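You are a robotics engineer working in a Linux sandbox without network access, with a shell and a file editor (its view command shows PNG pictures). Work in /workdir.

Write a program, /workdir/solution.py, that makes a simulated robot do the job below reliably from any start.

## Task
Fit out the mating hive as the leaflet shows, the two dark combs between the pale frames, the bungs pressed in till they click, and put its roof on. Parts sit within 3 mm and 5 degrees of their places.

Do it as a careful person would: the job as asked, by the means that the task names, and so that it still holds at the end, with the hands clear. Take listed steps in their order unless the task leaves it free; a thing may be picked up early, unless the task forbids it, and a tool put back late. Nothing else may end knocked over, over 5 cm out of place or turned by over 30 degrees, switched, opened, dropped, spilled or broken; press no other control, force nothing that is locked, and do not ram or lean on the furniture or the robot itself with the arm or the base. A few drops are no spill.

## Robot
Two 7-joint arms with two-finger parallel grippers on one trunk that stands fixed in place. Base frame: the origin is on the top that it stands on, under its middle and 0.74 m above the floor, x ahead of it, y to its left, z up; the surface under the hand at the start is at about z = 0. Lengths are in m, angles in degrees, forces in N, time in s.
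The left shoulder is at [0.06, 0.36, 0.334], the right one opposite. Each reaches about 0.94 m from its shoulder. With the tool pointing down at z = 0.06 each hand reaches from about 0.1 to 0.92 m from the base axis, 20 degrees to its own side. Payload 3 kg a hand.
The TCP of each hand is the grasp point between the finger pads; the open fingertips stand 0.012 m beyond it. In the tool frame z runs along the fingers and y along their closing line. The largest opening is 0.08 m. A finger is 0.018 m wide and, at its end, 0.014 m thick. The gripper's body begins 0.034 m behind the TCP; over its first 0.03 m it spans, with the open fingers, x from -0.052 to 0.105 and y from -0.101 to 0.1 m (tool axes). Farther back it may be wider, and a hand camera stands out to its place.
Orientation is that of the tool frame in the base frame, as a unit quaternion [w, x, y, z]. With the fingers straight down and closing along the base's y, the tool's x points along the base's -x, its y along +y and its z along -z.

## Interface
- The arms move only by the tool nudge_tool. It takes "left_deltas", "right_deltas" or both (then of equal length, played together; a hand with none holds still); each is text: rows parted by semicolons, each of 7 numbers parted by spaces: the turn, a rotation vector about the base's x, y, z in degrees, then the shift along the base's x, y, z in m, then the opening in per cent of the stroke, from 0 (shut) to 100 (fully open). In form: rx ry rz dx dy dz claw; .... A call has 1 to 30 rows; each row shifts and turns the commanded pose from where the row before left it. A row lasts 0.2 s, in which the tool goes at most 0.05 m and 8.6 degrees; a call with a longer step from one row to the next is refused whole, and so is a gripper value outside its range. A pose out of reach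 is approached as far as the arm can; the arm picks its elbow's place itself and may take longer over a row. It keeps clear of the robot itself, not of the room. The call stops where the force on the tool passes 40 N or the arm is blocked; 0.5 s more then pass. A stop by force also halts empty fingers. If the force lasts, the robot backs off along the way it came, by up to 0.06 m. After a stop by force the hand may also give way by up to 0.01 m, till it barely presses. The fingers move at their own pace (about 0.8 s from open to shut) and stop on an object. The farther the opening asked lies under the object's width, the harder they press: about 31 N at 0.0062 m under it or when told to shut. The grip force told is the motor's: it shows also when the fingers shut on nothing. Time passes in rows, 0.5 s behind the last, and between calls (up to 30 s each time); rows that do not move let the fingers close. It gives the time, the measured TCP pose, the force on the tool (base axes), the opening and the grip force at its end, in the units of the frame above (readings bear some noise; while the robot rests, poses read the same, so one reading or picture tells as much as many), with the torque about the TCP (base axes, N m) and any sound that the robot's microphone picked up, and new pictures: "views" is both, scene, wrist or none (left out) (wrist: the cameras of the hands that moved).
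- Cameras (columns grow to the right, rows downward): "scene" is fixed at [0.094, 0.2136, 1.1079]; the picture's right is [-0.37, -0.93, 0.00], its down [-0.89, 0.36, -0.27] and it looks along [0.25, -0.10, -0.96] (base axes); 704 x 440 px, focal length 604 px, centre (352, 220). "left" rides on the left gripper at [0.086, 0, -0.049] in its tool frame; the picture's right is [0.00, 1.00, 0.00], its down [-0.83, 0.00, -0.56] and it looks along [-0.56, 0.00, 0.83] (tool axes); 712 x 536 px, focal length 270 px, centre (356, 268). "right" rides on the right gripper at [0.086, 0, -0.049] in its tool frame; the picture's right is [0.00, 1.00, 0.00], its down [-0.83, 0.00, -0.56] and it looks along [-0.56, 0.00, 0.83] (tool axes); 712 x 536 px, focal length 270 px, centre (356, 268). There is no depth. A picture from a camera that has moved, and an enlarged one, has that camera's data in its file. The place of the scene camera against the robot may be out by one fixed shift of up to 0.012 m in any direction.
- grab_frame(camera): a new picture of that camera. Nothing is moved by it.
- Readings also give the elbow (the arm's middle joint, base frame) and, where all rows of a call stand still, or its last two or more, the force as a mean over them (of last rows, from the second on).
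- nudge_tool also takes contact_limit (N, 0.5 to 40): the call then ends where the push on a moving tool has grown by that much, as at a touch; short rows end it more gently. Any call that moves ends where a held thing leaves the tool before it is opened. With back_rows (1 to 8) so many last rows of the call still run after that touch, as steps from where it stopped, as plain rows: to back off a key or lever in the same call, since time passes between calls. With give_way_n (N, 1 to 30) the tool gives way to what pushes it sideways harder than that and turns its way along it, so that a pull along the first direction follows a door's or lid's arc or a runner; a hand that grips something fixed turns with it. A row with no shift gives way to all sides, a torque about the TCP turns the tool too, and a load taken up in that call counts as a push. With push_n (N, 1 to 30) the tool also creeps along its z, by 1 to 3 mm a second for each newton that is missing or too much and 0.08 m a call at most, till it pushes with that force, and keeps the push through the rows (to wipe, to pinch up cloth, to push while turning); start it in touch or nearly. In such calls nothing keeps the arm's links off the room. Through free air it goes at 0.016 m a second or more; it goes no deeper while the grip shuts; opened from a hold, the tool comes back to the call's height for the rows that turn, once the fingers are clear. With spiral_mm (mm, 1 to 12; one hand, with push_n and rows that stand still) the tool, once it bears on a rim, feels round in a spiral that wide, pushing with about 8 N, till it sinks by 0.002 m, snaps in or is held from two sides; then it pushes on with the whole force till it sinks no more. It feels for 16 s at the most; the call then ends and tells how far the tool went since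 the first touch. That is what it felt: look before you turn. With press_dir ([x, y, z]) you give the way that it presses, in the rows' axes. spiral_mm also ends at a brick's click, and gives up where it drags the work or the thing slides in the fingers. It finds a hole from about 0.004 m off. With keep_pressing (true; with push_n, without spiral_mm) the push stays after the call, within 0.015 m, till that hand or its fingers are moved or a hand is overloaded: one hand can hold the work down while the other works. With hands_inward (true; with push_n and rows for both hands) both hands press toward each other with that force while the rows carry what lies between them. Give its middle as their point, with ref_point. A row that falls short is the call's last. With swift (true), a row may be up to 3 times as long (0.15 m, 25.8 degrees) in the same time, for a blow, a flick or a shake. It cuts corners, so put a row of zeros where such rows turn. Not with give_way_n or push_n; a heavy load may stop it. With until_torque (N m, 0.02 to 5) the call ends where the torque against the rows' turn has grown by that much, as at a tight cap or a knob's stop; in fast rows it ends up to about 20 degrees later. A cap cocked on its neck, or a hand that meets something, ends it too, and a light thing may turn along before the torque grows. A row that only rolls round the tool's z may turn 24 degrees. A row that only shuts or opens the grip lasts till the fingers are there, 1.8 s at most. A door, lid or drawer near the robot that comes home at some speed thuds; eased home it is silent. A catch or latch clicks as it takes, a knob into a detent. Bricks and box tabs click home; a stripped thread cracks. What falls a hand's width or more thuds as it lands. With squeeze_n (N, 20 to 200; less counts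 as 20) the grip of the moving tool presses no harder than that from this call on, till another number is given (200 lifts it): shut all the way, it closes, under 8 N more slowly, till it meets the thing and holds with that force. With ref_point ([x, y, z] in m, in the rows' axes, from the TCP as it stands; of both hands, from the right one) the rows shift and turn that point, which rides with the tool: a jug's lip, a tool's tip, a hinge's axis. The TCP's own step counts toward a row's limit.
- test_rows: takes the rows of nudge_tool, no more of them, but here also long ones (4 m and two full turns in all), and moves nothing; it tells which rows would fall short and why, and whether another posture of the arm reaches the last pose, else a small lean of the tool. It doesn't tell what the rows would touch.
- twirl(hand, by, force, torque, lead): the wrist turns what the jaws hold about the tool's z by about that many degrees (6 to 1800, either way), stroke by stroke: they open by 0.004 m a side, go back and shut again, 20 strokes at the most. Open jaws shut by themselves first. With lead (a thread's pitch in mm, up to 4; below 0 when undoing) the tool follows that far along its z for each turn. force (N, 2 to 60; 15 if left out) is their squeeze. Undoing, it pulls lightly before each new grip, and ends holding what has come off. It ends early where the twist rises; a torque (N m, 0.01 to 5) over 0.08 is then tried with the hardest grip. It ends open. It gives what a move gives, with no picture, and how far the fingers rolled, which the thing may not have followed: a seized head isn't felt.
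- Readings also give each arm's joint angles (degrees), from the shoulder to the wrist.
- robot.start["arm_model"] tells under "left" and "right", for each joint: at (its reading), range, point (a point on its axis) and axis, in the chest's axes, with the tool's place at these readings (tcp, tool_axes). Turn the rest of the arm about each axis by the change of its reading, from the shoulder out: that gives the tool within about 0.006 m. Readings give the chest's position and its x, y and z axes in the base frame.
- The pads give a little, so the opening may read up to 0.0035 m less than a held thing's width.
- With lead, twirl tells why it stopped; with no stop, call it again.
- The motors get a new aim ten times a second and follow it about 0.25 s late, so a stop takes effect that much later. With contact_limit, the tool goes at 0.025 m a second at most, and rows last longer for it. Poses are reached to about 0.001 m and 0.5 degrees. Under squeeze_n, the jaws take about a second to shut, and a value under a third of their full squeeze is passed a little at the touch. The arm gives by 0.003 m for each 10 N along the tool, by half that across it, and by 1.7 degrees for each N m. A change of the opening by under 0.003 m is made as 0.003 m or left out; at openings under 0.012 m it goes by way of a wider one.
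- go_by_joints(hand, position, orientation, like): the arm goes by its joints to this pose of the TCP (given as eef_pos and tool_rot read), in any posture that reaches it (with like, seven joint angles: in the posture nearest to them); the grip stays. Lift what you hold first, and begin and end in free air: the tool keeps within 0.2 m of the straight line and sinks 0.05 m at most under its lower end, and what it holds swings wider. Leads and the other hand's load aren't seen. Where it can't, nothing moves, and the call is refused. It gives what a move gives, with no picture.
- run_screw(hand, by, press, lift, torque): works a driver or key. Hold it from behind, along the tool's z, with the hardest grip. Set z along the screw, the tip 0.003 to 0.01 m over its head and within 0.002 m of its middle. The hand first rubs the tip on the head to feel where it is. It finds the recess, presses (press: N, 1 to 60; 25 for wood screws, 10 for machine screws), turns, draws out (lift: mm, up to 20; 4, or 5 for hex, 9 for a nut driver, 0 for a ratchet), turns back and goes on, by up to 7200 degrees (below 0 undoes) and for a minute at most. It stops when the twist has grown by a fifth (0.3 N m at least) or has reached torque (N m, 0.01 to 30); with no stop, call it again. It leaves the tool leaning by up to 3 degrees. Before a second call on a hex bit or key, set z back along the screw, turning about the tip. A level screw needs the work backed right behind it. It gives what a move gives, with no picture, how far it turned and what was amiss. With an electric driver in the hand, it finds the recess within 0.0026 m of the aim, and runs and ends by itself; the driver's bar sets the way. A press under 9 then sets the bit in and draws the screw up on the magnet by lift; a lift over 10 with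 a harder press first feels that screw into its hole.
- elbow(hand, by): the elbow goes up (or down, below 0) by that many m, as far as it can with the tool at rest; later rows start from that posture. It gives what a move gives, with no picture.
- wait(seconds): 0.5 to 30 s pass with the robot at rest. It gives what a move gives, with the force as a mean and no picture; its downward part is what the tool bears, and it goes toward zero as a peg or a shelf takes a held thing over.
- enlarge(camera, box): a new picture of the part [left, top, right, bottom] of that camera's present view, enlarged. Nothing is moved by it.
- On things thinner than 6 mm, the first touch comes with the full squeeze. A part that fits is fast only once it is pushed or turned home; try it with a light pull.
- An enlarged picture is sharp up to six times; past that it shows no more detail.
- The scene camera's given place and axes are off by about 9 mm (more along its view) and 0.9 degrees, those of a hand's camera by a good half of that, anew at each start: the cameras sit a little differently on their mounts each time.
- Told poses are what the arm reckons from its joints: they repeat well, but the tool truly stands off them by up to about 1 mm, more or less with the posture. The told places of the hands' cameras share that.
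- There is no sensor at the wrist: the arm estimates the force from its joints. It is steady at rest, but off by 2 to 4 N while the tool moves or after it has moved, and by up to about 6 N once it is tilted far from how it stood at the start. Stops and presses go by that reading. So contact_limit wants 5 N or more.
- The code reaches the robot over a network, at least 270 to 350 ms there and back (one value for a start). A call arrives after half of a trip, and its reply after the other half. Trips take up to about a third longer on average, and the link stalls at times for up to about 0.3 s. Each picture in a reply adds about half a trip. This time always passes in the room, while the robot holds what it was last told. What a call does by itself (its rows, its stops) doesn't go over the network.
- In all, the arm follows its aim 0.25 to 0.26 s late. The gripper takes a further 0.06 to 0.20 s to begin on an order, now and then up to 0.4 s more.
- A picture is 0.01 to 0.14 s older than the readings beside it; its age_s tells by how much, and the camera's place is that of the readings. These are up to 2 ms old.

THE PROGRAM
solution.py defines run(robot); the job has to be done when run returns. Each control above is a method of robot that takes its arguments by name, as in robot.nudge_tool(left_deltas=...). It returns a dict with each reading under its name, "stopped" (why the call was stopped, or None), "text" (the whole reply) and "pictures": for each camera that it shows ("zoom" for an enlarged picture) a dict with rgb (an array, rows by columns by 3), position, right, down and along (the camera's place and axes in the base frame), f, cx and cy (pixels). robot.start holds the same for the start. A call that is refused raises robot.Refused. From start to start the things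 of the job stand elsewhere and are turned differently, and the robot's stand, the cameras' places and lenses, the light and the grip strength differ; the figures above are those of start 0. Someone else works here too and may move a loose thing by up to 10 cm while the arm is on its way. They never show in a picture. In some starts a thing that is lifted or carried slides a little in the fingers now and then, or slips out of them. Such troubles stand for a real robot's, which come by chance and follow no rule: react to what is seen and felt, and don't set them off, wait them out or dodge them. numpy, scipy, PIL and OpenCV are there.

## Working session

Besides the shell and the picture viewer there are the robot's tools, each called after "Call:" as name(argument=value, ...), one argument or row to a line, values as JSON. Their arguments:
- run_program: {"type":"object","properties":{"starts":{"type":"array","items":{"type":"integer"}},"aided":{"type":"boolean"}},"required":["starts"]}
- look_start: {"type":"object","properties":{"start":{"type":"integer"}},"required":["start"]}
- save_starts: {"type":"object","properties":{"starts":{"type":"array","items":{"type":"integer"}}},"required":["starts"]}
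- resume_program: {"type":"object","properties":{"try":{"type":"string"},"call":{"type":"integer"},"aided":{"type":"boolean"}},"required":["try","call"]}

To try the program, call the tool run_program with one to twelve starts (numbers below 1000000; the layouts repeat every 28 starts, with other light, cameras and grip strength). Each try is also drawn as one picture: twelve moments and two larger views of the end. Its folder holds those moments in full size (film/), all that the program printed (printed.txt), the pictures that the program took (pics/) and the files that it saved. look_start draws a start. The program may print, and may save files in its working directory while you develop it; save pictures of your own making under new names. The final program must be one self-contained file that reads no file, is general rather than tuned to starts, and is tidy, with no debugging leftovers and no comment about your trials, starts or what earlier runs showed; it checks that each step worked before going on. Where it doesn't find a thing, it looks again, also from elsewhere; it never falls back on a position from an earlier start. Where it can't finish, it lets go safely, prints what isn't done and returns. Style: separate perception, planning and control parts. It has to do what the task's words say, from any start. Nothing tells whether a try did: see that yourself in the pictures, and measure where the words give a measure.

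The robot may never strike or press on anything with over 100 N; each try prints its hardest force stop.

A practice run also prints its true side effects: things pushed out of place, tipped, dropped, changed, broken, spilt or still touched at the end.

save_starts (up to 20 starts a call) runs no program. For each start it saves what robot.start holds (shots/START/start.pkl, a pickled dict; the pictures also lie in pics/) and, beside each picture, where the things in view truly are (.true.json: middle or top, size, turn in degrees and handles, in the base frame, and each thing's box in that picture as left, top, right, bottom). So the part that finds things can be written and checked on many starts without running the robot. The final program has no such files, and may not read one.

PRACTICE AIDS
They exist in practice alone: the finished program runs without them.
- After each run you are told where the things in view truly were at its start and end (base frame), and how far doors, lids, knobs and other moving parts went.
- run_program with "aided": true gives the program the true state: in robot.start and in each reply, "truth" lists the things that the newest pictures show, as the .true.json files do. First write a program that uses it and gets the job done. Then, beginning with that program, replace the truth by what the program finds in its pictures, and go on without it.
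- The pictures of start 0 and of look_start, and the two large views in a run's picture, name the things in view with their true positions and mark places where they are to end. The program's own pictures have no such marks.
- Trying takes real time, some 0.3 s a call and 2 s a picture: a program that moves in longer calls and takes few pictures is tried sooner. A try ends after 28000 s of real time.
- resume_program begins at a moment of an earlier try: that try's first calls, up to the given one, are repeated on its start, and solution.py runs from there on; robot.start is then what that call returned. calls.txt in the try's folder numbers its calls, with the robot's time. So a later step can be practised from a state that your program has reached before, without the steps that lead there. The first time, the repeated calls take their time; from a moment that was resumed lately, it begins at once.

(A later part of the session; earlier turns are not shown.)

View /tmp/m.jpg

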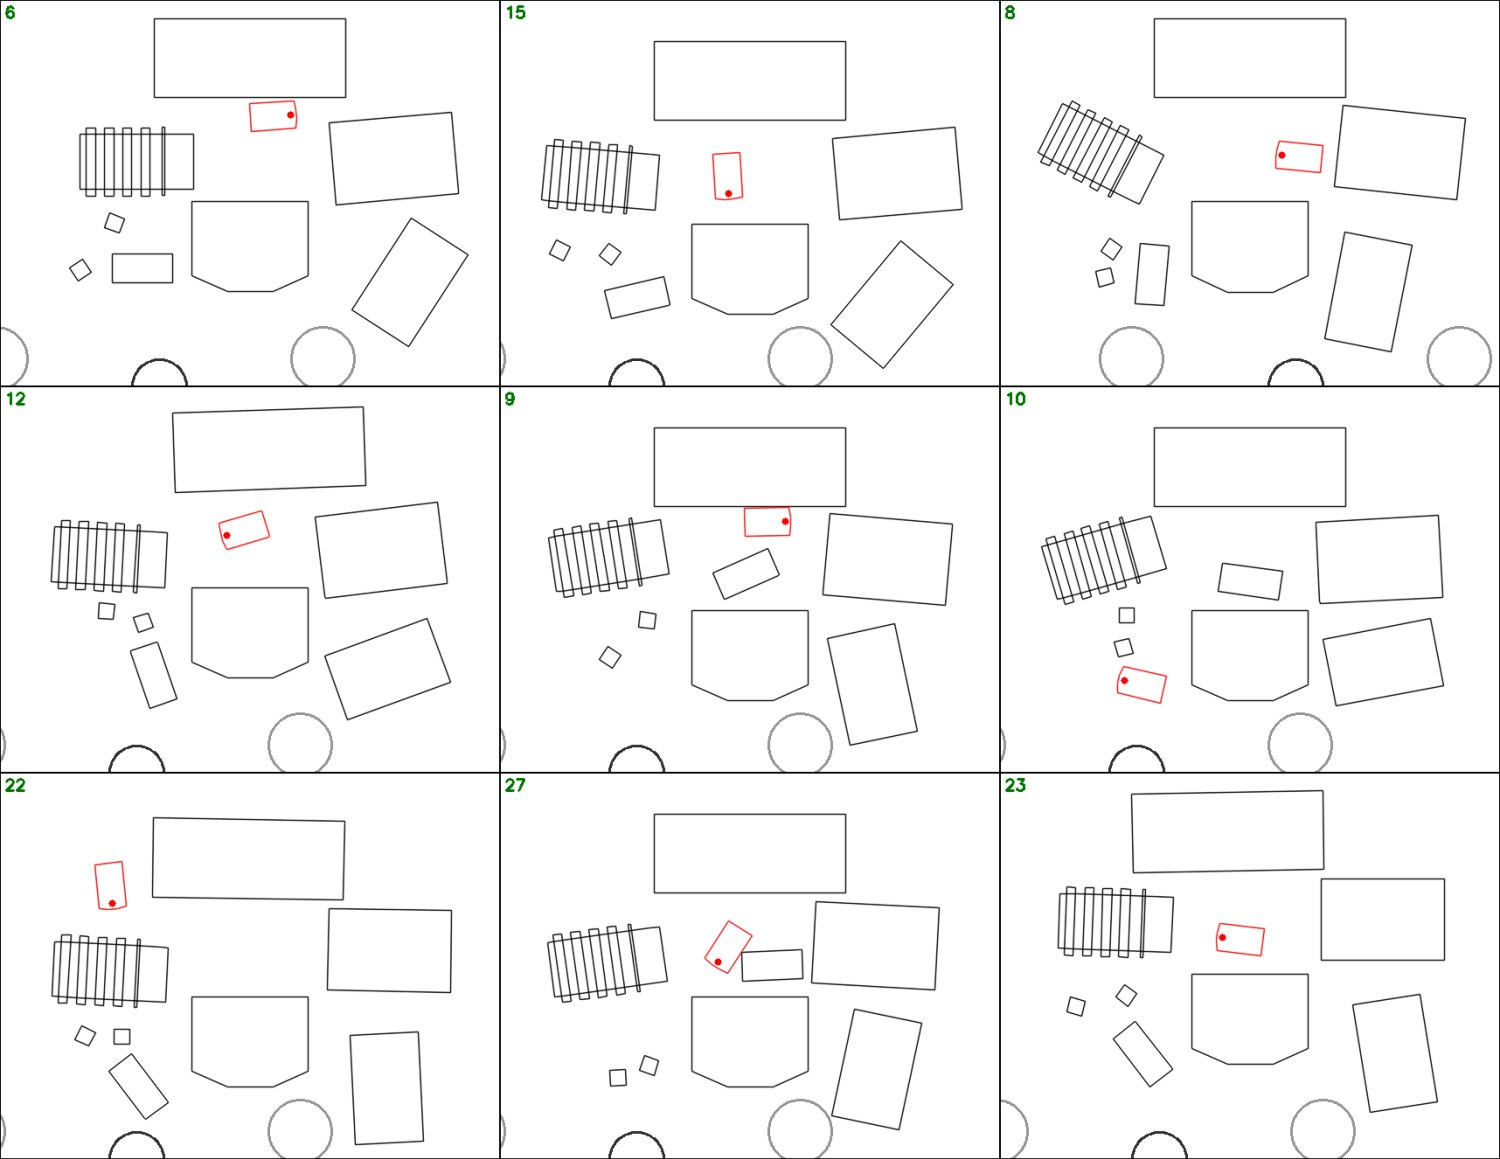

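```bash
cd /workdir; wc -l src/*.py; cat src/a_geometry.py src/b_things.py
```

```text
   211 src/a_geometry.py
   419 src/b_things.py
   295 src/c_vision.py
   165 src/d_detect.py
   110 src/e_arm.py
   536 src/f_planner.py
   161 src/g_control.py
   380 src/h_job.py
  2277 total
"""Fit out the mating hive in the leaflet's order.

The file has five parts: geometry, the things of the job, perception, planning and control.
Poses are 4 x 4 matrices in the base frame; lengths are in m and angles in degrees.
"""
import heapq
import itertools
from contextlib import contextmanager, suppress
from dataclasses import dataclass, field, replace
from functools import lru_cache

import cv2
import numpy as np
from scipy.optimize import least_squares
from scipy.spatial.transform import Rotation

MM = 0.001
HANDS = ("left", "right")
X, Y, Z = np.eye(3)


class Trouble(Exception):
    """A step did not work as planned."""


class OutOfReach(Trouble):
    """An arm can't get where it was to go."""


class DeadEnd(Trouble):
    """There is no way on from the scene as it has been seen."""


# =====================================================================================
# Geometry
# =====================================================================================

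def shift(x=0.0, y=0.0, z=0.0):
    pose = np.eye(4)
    pose[:3, 3] = x, y, z
    return pose


def turn(axis, degrees):
    pose = np.eye(4)
    pose[:3, :3] = Rotation.from_euler(axis, degrees, degrees=True).as_matrix()
    return pose


def about(axis, angles):
    """Rotation matrices about y or z for an array of angles in rad."""
    cos, sin, matrices = np.cos(angles), np.sin(angles), np.zeros(np.shape(angles) + (3, 3))
    i, j, k = (2, 0, 1) if axis == "y" else (0, 1, 2)
    matrices[..., i, i], matrices[..., j, j], matrices[..., k, k] = cos, cos, 1
    matrices[..., j, i], matrices[..., i, j] = sin, -sin
    return matrices


def from_twist(twist):
    """The pose of a shift (m) and a rotation vector (rad)."""
    pose = shift(*twist[:3])
    pose[:3, :3] = Rotation.from_rotvec(twist[3:]).as_matrix()
    return pose


def from_axes(y, z):
    """The turn that has these y and z axes."""
    pose = np.eye(4)
    pose[:3, :3] = np.stack([np.cross(y, z), y, z], axis=1)
    return pose


def inverse(pose):
    result = np.eye(4)
    result[:3, :3] = pose[:3, :3].T
    result[:3, 3] = -pose[:3, :3].T @ pose[:3, 3]
    return result


def apply(pose, points):
    return np.asarray(points, float) @ pose[:3, :3].T + pose[:3, 3]


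def unit(vectors):
    return vectors / np.maximum(np.linalg.norm(vectors, axis=-1, keepdims=True), 1e-12)


def rotation_between(start, end):
    """The rotation vector (degrees, base axes) that turns one pose into another."""
    return Rotation.from_matrix(end[:3, :3] @ start[:3, :3].T).as_rotvec(degrees=True)


def gap(start, end):
    """Distance and angle between two poses."""
    return np.linalg.norm(end[:3, 3] - start[:3, 3]), np.linalg.norm(rotation_between(start, end))


def close(one, two, distance, degrees):
    return bool(np.all(np.array(gap(one, two)) < (distance, degrees)))


def blend(start, end, share):
    pose = from_twist(np.r_[0, 0, 0, np.radians(rotation_between(start, end)) * share]) @ start
    pose[:3, 3] = start[:3, 3] + share * (end[:3, 3] - start[:3, 3])
    return pose


def line(start, end, step=0.02, angle=10.0):
    """Poses along the straight way, the start left out."""
    distance, degrees = gap(start, end)
    count = max(1, int(np.ceil(max(distance / step, degrees / angle))))
    return [blend(start, end, i / count) for i in range(1, count + 1)]


def raised(pose, height):
    return shift(z=height) @ pose


def shift_between(start, end):
    return shift(*(end - start)[:3, 3])


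def heading(vector):
    return np.degrees(np.arctan2(vector[1], vector[0]))


def wrap(degrees):
    return (degrees + 180.0) % 360.0 - 180.0


class Boxes:
    """A set of oriented boxes."""

    def __init__(self, centres, axes, halves):
        self.centres, self.axes, self.halves = centres, axes, halves

    @classmethod
    def of(cls, spans):
        """From rows of x0, x1, y0, y1, z0, z1 in mm."""
        spans = np.sort(np.array(spans, float).reshape(-1, 3, 2), axis=2) * MM
        return cls(spans.mean(2), np.tile(np.eye(3), (len(spans), 1, 1)), np.ptp(spans, axis=2) / 2)

    @classmethod
    def join(cls, sets):
        sets = [cls.of([])] + list(sets)
        return cls(*(np.concatenate([getattr(s, name) for s in sets]) for name in ("centres", "axes", "halves")))

    def at(self, pose):
        return Boxes(apply(pose, self.centres), pose[:3, :3] @ self.axes, self.halves)

    def along(self, poses):
        """A copy at each of several poses."""
        poses = np.asarray(poses)
        centres = self.centres @ poses[:, :3, :3].transpose(0, 2, 1) + poses[:, None, :3, 3]
        axes = poses[:, None, :3, :3] @ self.axes
        return Boxes(centres.reshape(-1, 3), axes.reshape(-1, 3, 3), np.tile(self.halves, (len(poses), 1)))

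    def corners(self):
        signs = np.array(list(itertools.product((-1, 1), repeat=3)))
        offsets = np.einsum("bij,bsj->bsi", self.axes, self.halves[:, None] * signs)
        return (self.centres[:, None] + offsets).reshape(-1, 3)

    def local(self, points):
        return ((points - self.centres[:, None]) @ self.axes).transpose(1, 0, 2)

    def distance(self, points):
        """Signed distance from each point to the nearest box."""
        excess = np.abs(self.local(points)) - self.halves
        distances = np.linalg.norm(np.maximum(excess, 0), axis=2) + np.minimum(excess.max(2), 0)
        return distances.min(1, initial=np.inf)

    def hide(self, eye, points):
        """Which points lie behind a box as seen from the eye."""
        origin = self.local(eye[None])
        ray = self.local(points) - origin
        ray[np.abs(ray) < 1e-9] = 1e-9
        one, two = (-self.halves - origin) / ray, (self.halves - origin) / ray
        enter, leave = np.minimum(one, two).max(2), np.maximum(one, two).min(2)
        return ((enter < leave) & (enter > 0) & (enter < 1)).any(1)

    def ranges(self, eye, rays):
        """How far unit rays go from the eye before they meet a box."""
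        ranges = np.full(len(rays), np.inf)
        for centre, axes, half in zip(self.centres, self.axes, self.halves):
            toward = centre - eye
            near = np.nonzero(rays @ toward > np.sqrt(max(toward @ toward - half @ half, 0)))[0]
            one, two = ((toward @ axes + sign * half) / (rays[near] @ axes + 1e-12) for sign in (-1, 1))
            enter, leave = np.minimum(one, two).max(1), np.maximum(one, two).min(1)
            ranges[near] = np.minimum(ranges[near], np.where((enter < leave) & (enter > 0), enter, np.inf))
        return ranges

    def grown(self, margin):
        return Boxes(self.centres, self.axes, self.halves + margin)

    def clearance(self, other, enough=0.03):
        """The gap to another set by separating axes; negative where they overlap."""
        offsets = other.centres[None] - self.centres[:, None]
        reach = [np.einsum("bij,bj->bi", np.abs(s.axes), s.halves) for s in (self, other)]
        mine, theirs = np.nonzero((np.abs(offsets) - reach[0][:, None] - reach[1][None]).max(2) < enough)
        if not len(mine):
            return enough
        a, b = self.axes[mine].transpose(0, 2, 1), other.axes[theirs].transpose(0, 2, 1)
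        crossed = np.cross(a[:, :, None], b[:, None]).reshape(-1, 9, 3)
        crossed = np.where(np.linalg.norm(crossed, axis=2, keepdims=True) < 1e-6, a[:, :1], crossed)
        axes = unit(np.concatenate([a, b, crossed], axis=1))
        apart = np.abs(axes @ offsets[mine, theirs][..., None])
        apart -= np.abs(axes @ self.axes[mine]) @ self.halves[mine][..., None]
        apart -= np.abs(axes @ other.axes[theirs]) @ other.halves[theirs][..., None]
        return min(enough, apart.max(axis=(1, 2)).min())


# =====================================================================================
# The things of the job
# =====================================================================================
# Every shape is drawn in mm as it stands in the finished hive: origin under its middle,
# x toward the hive's back, y along the hive, z up.

def both_sides(material, *span, axis):
    mirrored = list(span)
    mirrored[2 * axis:2 * axis + 2] = -span[2 * axis + 1], -span[2 * axis]
    return [(material, *span), (material, *mirrored)]


def walls(material, x, y, thickness, bottom, top):
    return (both_sides(material, x - thickness, x, -y, y, bottom, top, axis=0)
            + both_sides(material, thickness - x, x - thickness, y - thickness, y, bottom, top, axis=1))


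def spread(low, high, step):
    count = max(1, int(round((high - low) / step)))
    return low + (np.arange(count) + 0.5) * (high - low) / count


def columns(rows):
    return [np.array(column) for column in zip(*rows)]


@dataclass
class Resting:
    """One way in which a shape lies on the table, with coloured points that then show and one at its middle."""
    pose: np.ndarray
    points: np.ndarray
    normals: np.ndarray
    materials: np.ndarray
    mark: np.ndarray
    mark_material: str


class Shape:
    """Boxes with materials, and the points on their edges and faces that a camera can check."""

    def __init__(self, blocks, labels=(), step=5, symmetry=2):
        self.boxes = self.screens = self.bulk = Boxes.of([block[1:] for block in blocks])
        self.step, self.material, self.symmetry = step * MM, blocks[0][0], symmetry
        main = Boxes.of([block[1:] for block in blocks if block[0] == self.material]).corners()
        self.extent = main.min(0), main.max(0)
        self.edges, self.faces = [], []
        for index, block in enumerate(blocks):
            self._add_block(block[0], self.boxes.centres[index], self.boxes.halves[index])
        for material, *span in labels:
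            self._add_label(material, Boxes.of([span]))
        self.middle = np.mean(self.extent, axis=0)

    def _free(self, points):
        return self.boxes.distance(points) > 0

    def _add_block(self, material, centre, half):
        axes = np.eye(3)
        for k in range(3):
            i, j = (k + 1) % 3, (k + 2) % 3
            for a, b in itertools.product((-1, 1), repeat=2):
                one, two = a * axes[i], b * axes[j]
                points = centre + (one + two) * half + np.outer(spread(-half[k], half[k], self.step), axes[k])
                convex = np.all([self._free(points + 1e-4 * d) for d in (one + two, one - two, two - one)], axis=0)
                self.edges += [(p, axes[k], one, two, material, True) for p in points[convex]]
            grid = np.array([u * axes[i] + v * axes[j] for u in spread(-half[i], half[i], 2 * self.step)
                             for v in spread(-half[j], half[j], 2 * self.step)])
            for normal in (axes[k], -axes[k]):
                points = centre + normal * half + grid
                self.faces += [(p, normal, material) for p in points[self._free(points + 1e-4 * normal)]]

    def _add_label(self, material, label):
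        centre, half, axes = label.centres[0], label.halves[0], np.eye(3)
        self.faces = [(p, n, material if label.distance(p[None])[0] < 1e-4 else m) for p, n, m in self.faces]
        for k in (0, 1):
            for side in (axes[1 - k], -axes[1 - k]):
                for along in spread(-half[k], half[k], self.step):
                    rim = unit(axes[2] + 0.01 * side)
                    self.edges.append((centre + side * half + along * axes[k], axes[k], axes[2], rim, material, True))

    def add_ring(self, material, y, z, radius, up=1, outward=1):
        """The round edge of a disc (outward 1) or of a hole (outward -1)."""
        for angle in spread(0, 2 * np.pi, 0.2):
            radial = np.array([np.cos(angle), np.sin(angle), 0])
            self.edges.append((np.array([0, y, z]) * MM + radial * radius * MM, np.cross([0, 0, 1], radial),
                               np.array([0, 0, up]), outward * radial, material, True))

    def add_cylinder(self, material, radius, bottom, top):
        self.add_ring(material, 0, bottom, radius, up=-1)
        self.add_ring(material, 0, top, radius - 0.5)
        angles = np.linspace(0, 2 * np.pi, 25)
        radials = np.stack([np.cos(angles), np.sin(angles), 0 * angles], axis=1)
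        up = np.array([0.0, 0.0, 1.0])
        for one, two in zip(radials, radials[1:]):
            radial = unit(one + two)
            for z in spread(bottom, top, 2.5):
                self.edges.append(((radial * radius + up * z) * MM, up, one, two, material, False))
            self.faces += [((radial * radius + up * (bottom + top) / 2) * MM, radial, material),
                           ((radial * radius * 0.7 + up * top) * MM, up, material),
                           ((radial * radius * 0.7 + up * bottom) * MM, -up, material)]

    def _surround(self):
        """Points just outside the outline, each with the normals of the two faces that meet there."""
        half, axes, rows = np.ptp(self.extent, axis=0) / 2, np.eye(3), []
        for k, a, b in itertools.product(range(3), (-1, 1), (-1, 1)):
            one, two = a * axes[(k + 1) % 3], b * axes[(k + 2) % 3]
            rows += [(self.middle + (one + two) * (half + max(4 * MM, 0.06 * half.max())) + along * axes[k], one, two)
                     for along in spread(-half[k], half[k], half.max() / 2)]
        return columns(rows)

    def _resting(self, pose, sides, focus):
        points, normals, materials = columns(self.faces)
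        up = pose[2, :3]
        top = (normals @ up > 0.5) & ~self.screens.hide(self.middle + 100 * up, points + MM * normals)
        outer = (np.abs(normals @ up) < 0.5) & (((points - self.middle) * normals).sum(1) > 0)
        groups = [top & (materials == material) for material in sorted(set(materials[top]))]
        groups += [outer & (materials == self.material)] * sides
        random = np.random.default_rng(0)
        chosen = np.concatenate([random.choice(np.nonzero(group)[0], 24 if self.material in materials[group] else 10)
                                 for group in groups])
        mark = np.argmin(np.linalg.norm(np.cross(points - self.middle - np.array(focus) * MM, up), axis=1) + ~top)
        return Resting(pose, points[chosen], normals[chosen], materials[chosen], points[mark], materials[mark])

    def finish(self, rests=(np.eye(4),), sides=False, focus=(0, 0, 0)):
        """Rests are the ways in which it can lie; with sides, its walls show better than its top."""
        self.edges, self.surround = columns(self.edges), self._surround()
        self.rests = [self._resting(pose, sides, focus) for pose in rests]
        return self

    def resting(self, pose):
        return max(self.rests, key=lambda rest: rest.pose[2, :3] @ pose[2, :3])


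HIVE_RIM = 137
GROOVE = -42
NOTCHES = (-16, 20, 56, 92)
HOLES = (-75, 75)
IN_RACK = [shift(z=8 * MM)]


def hive_shape():
    blocks = walls("yellow", 82, 127, 6, 0, HIVE_RIM) + [("yellow", -76, 76, -121, 121, 0, 12)]
    blocks += both_sides("liner", -68, 68, 113, 121, 12, 125, axis=1)
    blocks += both_sides("liner", 68, 76, -121, GROOVE - 3.5, 12, 125, axis=0)
    blocks += both_sides("liner", 68, 76, GROOVE + 3.5, 121, 12, 114, axis=0)
    starts = [GROOVE + 3.5] + [y + 11 for y in NOTCHES]
    for start, end in zip(starts, [y - 11 for y in NOTCHES] + [121]):
        blocks += both_sides("liner", 68, 76, start, end, 114, 125, axis=0)
    blocks += [("yellow", -117, -82, -50, 50, 6, 12)]
    blocks += both_sides("metal", -87, -82, 30.5, 38, 12, 70.5, axis=1)
    blocks += both_sides("metal", -90, -87, 23, 38, 12, 70.5, axis=1)
    return Shape(blocks, step=6, symmetry=1).finish(sides=True)


def frame_shape(label, wax):
    blocks = [("pale", -75, 75, -10, 10, 90, 100), ("liner", -55, 55, -7, 7, 0, 7), (wax, -55, 55, -3, 3, 7, 90)]
    blocks += both_sides("liner", 55, 61.5, -7, 7, 0, 90, axis=0)
    return Shape(blocks, [(label, -20, 20, -7, 7, 100, 100)], step=4).finish(IN_RACK)


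def crown_shape():
    shape = Shape([("pine", -75, 75, -120, 120, 0, 6), ("cork", -7, 7, -35, 35, 6, 26)], step=6)
    for y in HOLES:
        shape.add_ring("pine", y, 6, 12.5, outward=-1)
        shape.faces = [face for face in shape.faces if np.hypot(face[0][0], face[0][1] - y * MM) > 14 * MM]
    return shape.finish()


def bung_shape():
    shape = Shape([("cork", -17, 17, -17, 17, 7, 23), ("cork", -12, 12, -12, 12, 0, 7)], symmetry=12)
    shape.edges, shape.faces = [], []
    shape.screens, shape.bulk = Boxes.of([(-12, 12, -12, 12, 8, 22.5)]), Boxes.of([(-15, 15, -15, 15, 7, 23)])
    shape.add_cylinder("cork", 17, 7, 23)
    return shape.finish()


def roof_shape():
    blocks = [("metal", -90, 90, -135, 135, 42, 44), ("cork", -8, 8, -45, 45, 44, 64)]
    return Shape(blocks + walls("yellow", 90, 135, 6, 0, 42), step=7).finish()


def rack_shape():
    blocks = [("brown", -60, 60, -125, 125, 0, 8)]
    for y, half in ((-100, 3.5), (-60, 4), (-20, 8), (20, 8), (60, 8), (100, 8)):
        blocks += [("brown", -60, 60, y + side * half, y + side * (half + 7), 8, 28) for side in (-1, 1)]
    return Shape(blocks, step=10, symmetry=1).finish(focus=(0, -110, 0))


def leaflet_shape():
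    """A card that leans back from its foot line; only its margins are plain paper."""
    shape = Shape([("paper", -3, 0, -210, 210, 0, 315)], step=12, symmetry=1)
    shape.faces = [face for face in shape.faces if abs(face[0][1]) > 0.19 or face[0][2] < 0.02]
    return shape.finish([turn("y", 33)])


def gate_shape():
    """It lies tilted on its knob, or flat with the knob up."""
    rests = [shift(z=1.9 * MM) @ turn("y", -75.9), shift(z=2 * MM) @ turn("y", 90)]
    blocks = [("metal", -2, 2, -30, 30, 0, 100), ("red", -21.7, -2, -9, 9, 79.7, 98.5)]
    return Shape(blocks, step=3, symmetry=1).finish(rests)


def feeder_shape():
    blocks = walls("white", 66.5, 31.5, 3, 0, 105)
    blocks += [("white", -63.5, 63.5, -28.5, 28.5, 0, 3), ("white", -6, 6, -28.5, 28.5, 85, 105)]
    shape = Shape(blocks, step=4)
    shape.bulk = Boxes.of([(-66.5, 66.5, -31.5, 31.5, 0, 105)])
    return shape.finish(sides=True)


HIVE = hive_shape()
GATE = gate_shape()
EXCLUDER = Shape([("blue", -75, 75, -3, 3, 0, 112)], step=4).finish(IN_RACK, sides=True)
FEEDER = feeder_shape()
COMB = frame_shape("red", "brown")
FOUNDATION = frame_shape("white", "yellow")
CROWN = crown_shape()
BUNG = bung_shape()
ROOF = roof_shape()
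RACK = rack_shape()
LEAFLET = leaflet_shape()


PALM = Boxes.of([(-23, 23, -103, 103, -60, -34), (-33, 33, -105, 105, -125, -60), (-54, 0, -20, 20, -85, -40),
                 (72, 114, -16, 16, -80, -36), (30, 90, -8, 8, -100, -60), (-47, 47, -47, 47, -200, -100)])


@lru_cache(64)
def finger_boxes(opening):
    inner = opening / MM / 2
    blocks = (both_sides("", -9, 9, inner, inner + 14, -5, 12, axis=1)
              + both_sides("", -10, 10, inner + 6, inner + 20, -14, -5, axis=1)
              + both_sides("", -11, 11, inner + 6, inner + 27, -34, -14, axis=1))
    return Boxes.of([block[1:] for block in blocks])


@lru_cache(64)
def hand_boxes(opening):
    """Fingers, body, camera and wrist in the tool frame."""
    return Boxes.join([finger_boxes(opening), PALM])


@dataclass(eq=False)
class Hold:
    """A place to pinch a thing, in its own frame and in mm."""
    point: tuple
    axis: np.ndarray  # the closing line
    width: float
    depth: float  # how far the fingertips reach below the point
    spare: float  # opening beyond the width on the way in
    cost: float = 0.0
    fits: bool = False  # whether the thing can be put in its seat by this hold
    tilts: tuple = (0, 15, -15, 30, -30, 38, 45)
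    flips: tuple = (1, -1)


@dataclass(eq=False)
class Thing:
    name: str
    shape: Shape
    holds: list = ()
    seat: np.ndarray = None  # its place in the hive's frame
    stops: tuple = ()  # heights over the seat (mm) just before it enters something narrow
    lays: list = ()  # the ways in which it can be set on the bare table
    pads: list = ()  # points (mm) over which the fingertips can press to slide it on the table
    finger_floor: float = 0.0  # the height in the hive (mm) under which there is no room for the fingers beside it
    standoff: float = 0.0  # how far (mm) it keeps off the hive's front wall down to its first stop
    pose: np.ndarray = None  # None while it is in a hand or isn't found
    lost_at: np.ndarray = None  # the point where it was when it went missing

    @property
    def boxes(self):
        return self.shape.boxes.at(self.pose)

    @property
    def middle(self):
        return apply(self.pose, self.shape.middle)

    @property
    def upright(self):
        return self.pose is not None and self.pose[2, 2] > 0.95

    @property
    def may_sink(self):
        """Whether it can fall to the bottom of the hive, where no hand can get at it."""
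        return self.shape in (GATE, EXCLUDER, FEEDER, COMB, FOUNDATION)

    def lose(self):
        if self.pose is not None:
            self.lost_at, self.pose = self.middle, None

    @contextmanager
    def imagined_at(self, pose):
        present, self.pose = self.pose, pose
        try:
            yield
        finally:
            self.pose = present


def seat_at(x, y, z):
    return shift(x * MM, y * MM, z * MM)


def gate():
    holds = [Hold((-14, 0, 89), Y, 18, 7.5, 22, fits=True, tilts=(0, -5, -10, -15), flips=(1,))]
    holds += [Hold((0, 0, z), Y, 60, 12, spare, abs(z - 50) / 30 + (20 - spare) / 8)
              for z in (50, 35, 65, 20) for spare in (20, 10)]
    holds += [Hold((0, y, z), X, 4, 5, 16, 1) for y, z in ((-20, 30), (20, 30), (0, 10))]
    return Thing("gate", GATE, holds, seat_at(-84.2, 0, 12), (66,), [rest.pose for rest in GATE.rests],
                 [(0, 0, z) for z in (50, 70, 30)], standoff=7)


def excluder():
    holds = [Hold((x, 0, 102), Y, 6, depth, 14, (10 - depth) / 8 + abs(x) / 20, True)
             for x in (0, -45, 45) for depth in (10, 6)]
    holds += [Hold((x, 0, z), Y, 6, 6, 14, 1) for x, z in itertools.product((-65, 0, 65), (10, 56, 102))]
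    return Thing("excluder", EXCLUDER, holds, seat_at(0, GROOVE, 12), (131,))


def feeder():
    holds = [Hold((0, 0, 100), X, 12, depth, 20, (15 - depth) / 8, True) for depth in (15, 11)]
    holds += [Hold((x, 0, 100), Y, 63, depth, 16, 1 + abs(x) / 30 + (17 - depth) / 5)
              for x in (0, -30, 30) for depth in (17, 6)]
    holds += [Hold((x, 0, z), Y, 63, 10, 16, 3) for x, z in ((-58, 85), (58, 85), (-58, 20), (58, 20), (0, 8))]
    holds += [Hold((x, y, 100), axis, 3, 10, 16, 3)
              for x, y, axis in ((-65, 0, X), (65, 0, X), (-20, -30, Y), (-20, 30, Y), (20, -30, Y), (20, 30, Y))]
    return Thing("feeder", FEEDER, holds, seat_at(0, -79, 12), (131,), [np.eye(4)])


def frame(name, shape, notch):
    holds = [Hold((x, 0, 95), Y, 20, depth, spare, cost + abs(x) / 20, True)
             for x in (0, -35, 35) for depth, spare, cost in ((7, 6, 0), (2, 4, 3))]
    holds += [Hold((x, 0, 95), Z, 10, 8, 14) for x in (-73.5, 73.5)]
    holds += [Hold((x, y, 95), Z, 10, 2.7, 14, 2) for x in (-40, 0, 40) for y in (-7, 7)]
    holds += [Hold((x, 0, z), Y, 14, 5, 10, 1) for x, z in ((-58, 45), (58, 45), (-58, 10), (58, 10), (0, 4))]
    lays = [shift(z=10 * MM) @ turn("x", angle) for angle in (90, -90)]
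    pads = [(0, 0, 95), (-58, 0, 45), (58, 0, 45), (0, 0, 4)]
    return Thing(name, shape, holds, seat_at(0, notch, 24), (123, 28), lays, pads, 126 if shape is FOUNDATION else 0)


def crown_board():
    pads = [(0, 0, 16)] + [(x, y, 3) for x in (-45, 45) for y in (0, -85, 85)]
    return Thing("crown board", CROWN, [Hold((0, 0, 16), X, 14, 7, 24, fits=True)], seat_at(0, 0, 125), (22,),
                 [np.eye(4)], pads)


def bung(name, hole):
    holds = [Hold((0, 0, 15), turn("z", angle)[:3, 0], 34, 5.5, 16, fits=True) for angle in range(0, 180, 30)]
    holds += [Hold((0, 0, 11.5), Z, 23, 5, 16, 1)]
    return Thing(name, BUNG, holds, seat_at(0, hole, 124), (25,), [np.eye(4)])


def roof():
    holds = [Hold((0, 0, 54), X, 16, 7, 24, fits=True)] + [Hold((x, 0, 10), X, 6, 12, 20, 2) for x in (-87, 87)]
    return Thing("roof", ROOF, holds, seat_at(0, 0, 121), (40,), [np.eye(4)], [(0, 0, 54)])


def job_parts():
    """The parts in the leaflet's order."""
    return [gate(), excluder(), feeder(), frame("first comb", COMB, NOTCHES[1]), frame("second comb", COMB, NOTCHES[2]),
            frame("first pale frame", FOUNDATION, NOTCHES[0]), frame("second pale frame", FOUNDATION, NOTCHES[3]),
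            crown_board(), bung("first bung", HOLES[0]), bung("second bung", HOLES[1]), roof()]


class Scene:
    """Where the things are, as far as they have been seen."""

    TABLE = Boxes.of([(-400, 1400, -1400, 1400, -100, 0)])
    POST = Boxes.join([Boxes.of([(-100, 60, -55, 55, 0, 80), (-100, 90, -30, 30, 80, 130)]),
                       Boxes.of([(-25, 25, -22, 22, 0, 1000)]).at(shift(-0.005, 0, 0.12) @ turn("y", -10))])
    FEET = Boxes.of([(-100, 135, y - 60, y + 60, 0, 140) for y in (-360, 360)]
                    + [(-100, 90, y - 95, y + 95, 0, 50) for y in (-360, 360)])
    UNSEEN = Boxes.of([(150, 900, -800, 800, 0, 170), (620, 900, -800, 800, 0, 270)])
    WALLS = Boxes.of([(-900, 900, -1100, -880, 0, 1200), (500, 700, -1000, 1000, 0, 250)])

    def __init__(self):
        self.hive, self.rack, self.leaflet = Thing("hive", HIVE), Thing("rack", RACK), Thing("leaflet", LEAFLET)
        self.parts = job_parts()
        self.gate, self.excluder, self.feeder, *frames, self.crown, first_bung, second_bung, self.roof = self.parts
        self.things = [self.hive, self.leaflet, self.roof, self.excluder, *frames, self.rack, self.crown, self.feeder,
                       first_bung, second_bung, self.gate]  # the plainest first, since they hide the others
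        self.fitted = []
        self.centre = None  # where the hive stood at first, in the middle of the table

    def work_area(self):
        return (0.08, self.centre[1] - 0.68), (self.centre[0] + 0.47, self.centre[1] + 0.68)

    def set_pose(self, thing, pose):
        """Nothing reaches into the table, and the hive takes the parts in it along."""
        if pose is None:
            return thing.lose()
        pose = raised(pose, -min(thing.shape.screens.at(pose).corners()[:, 2].min(), 0))
        for part in self.fitted if thing is self.hive else ():
            part.pose = pose @ part.seat
        thing.pose = pose

    def known(self, without=()):
        return [thing for thing in self.things if thing.pose is not None and thing not in without]

    def obstacles(self, without=(), table=True):
        walls = self.WALLS.at(shift(0.35, 0.2) if self.centre is None else shift(*self.centre))
        fixed = [self.POST, self.FEET, walls] + [self.TABLE] * table + [self.UNSEEN] * (self.leaflet.pose is None)
        return Boxes.join(fixed + [thing.boxes for thing in self.known(without)])

    def screens(self, without=()):
        """What can hide a thing from a camera."""
        return Boxes.join(thing.shape.bulk.at(thing.pose) for thing in self.known(without))

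    def pits(self, load):
        """The spaces over the things into which a load must not fall."""
        things = [self.hive] * load.may_sink + [self.rack, self.feeder] * (load is self.gate)
        spans = [(thing.pose, thing.shape.extent[1] / MM + 25) for thing in things if thing.upright]
        return [Boxes.of([(-x, x, -y, y, 0, 2000)]).at(pose) for pose, (x, y, _) in spans]

    def seats(self, part):
        """The poses, all alike by its symmetry, in which a part sits in the hive."""
        return [self.hive.pose @ part.seat @ turn("z", angle) for angle in range(0, 360, 360 // part.shape.symmetry)]
```

```bash
cd /workdir; ls dev runs
```

```text
dev:
a.jpg
a.png
b.jpg
build.sh
c2left.npy
cal.py
cal1.py
cal2.py
col.pkl
col.py
data.py
det.py
det2.py
dv.py
ed.py
fake.py
gset.py
gtest.py
hook.py
lg.sh
lib0.py
m0.jpg
m1.jpg
m2.jpg
m2.py
m3.py
meas.py
mk.sh
mont.py
notch.py
ov.py
plan.py
pm.py
resume.sh
room.py
selfc.py
sol.py
st.py
sum.sh
sv.py
t1.py
t2.py
tab.py
top.py
vf.py
why.py

runs:
002_start1
004_start0
005_start2
006_start22
007_start2
008_start2
009_start2
010_start23
011_start23
012_start23
013_start1
013_start14
013_start5
013_start9
014_start0
014_start1
014_start11
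014_start14
014_start16
014_start22
014_start24
014_start27
014_start5
014_start9
015_start9
016_start0
016_start1
016_start12
016_start14
016_start16
016_start23
016_start24
017_start3
018_start3
019_start28
019_start29
019_start33
019_start44
020_start56
020_start57
020_start59
020_start61
020_start70
020_start72
021_start100
021_start102
021_start106
021_start111
021_start87
021_start88
021_start92
021_start93
021_start94
021_start96
021_start97
021_start98
022_start96
023_start96
024_start96
025_start94
026_start117
026_start119
026_start120
026_start121
026_start122
026_start124
026_start126
026_start127
026_start134
026_start135
026_start136
026_start139
```

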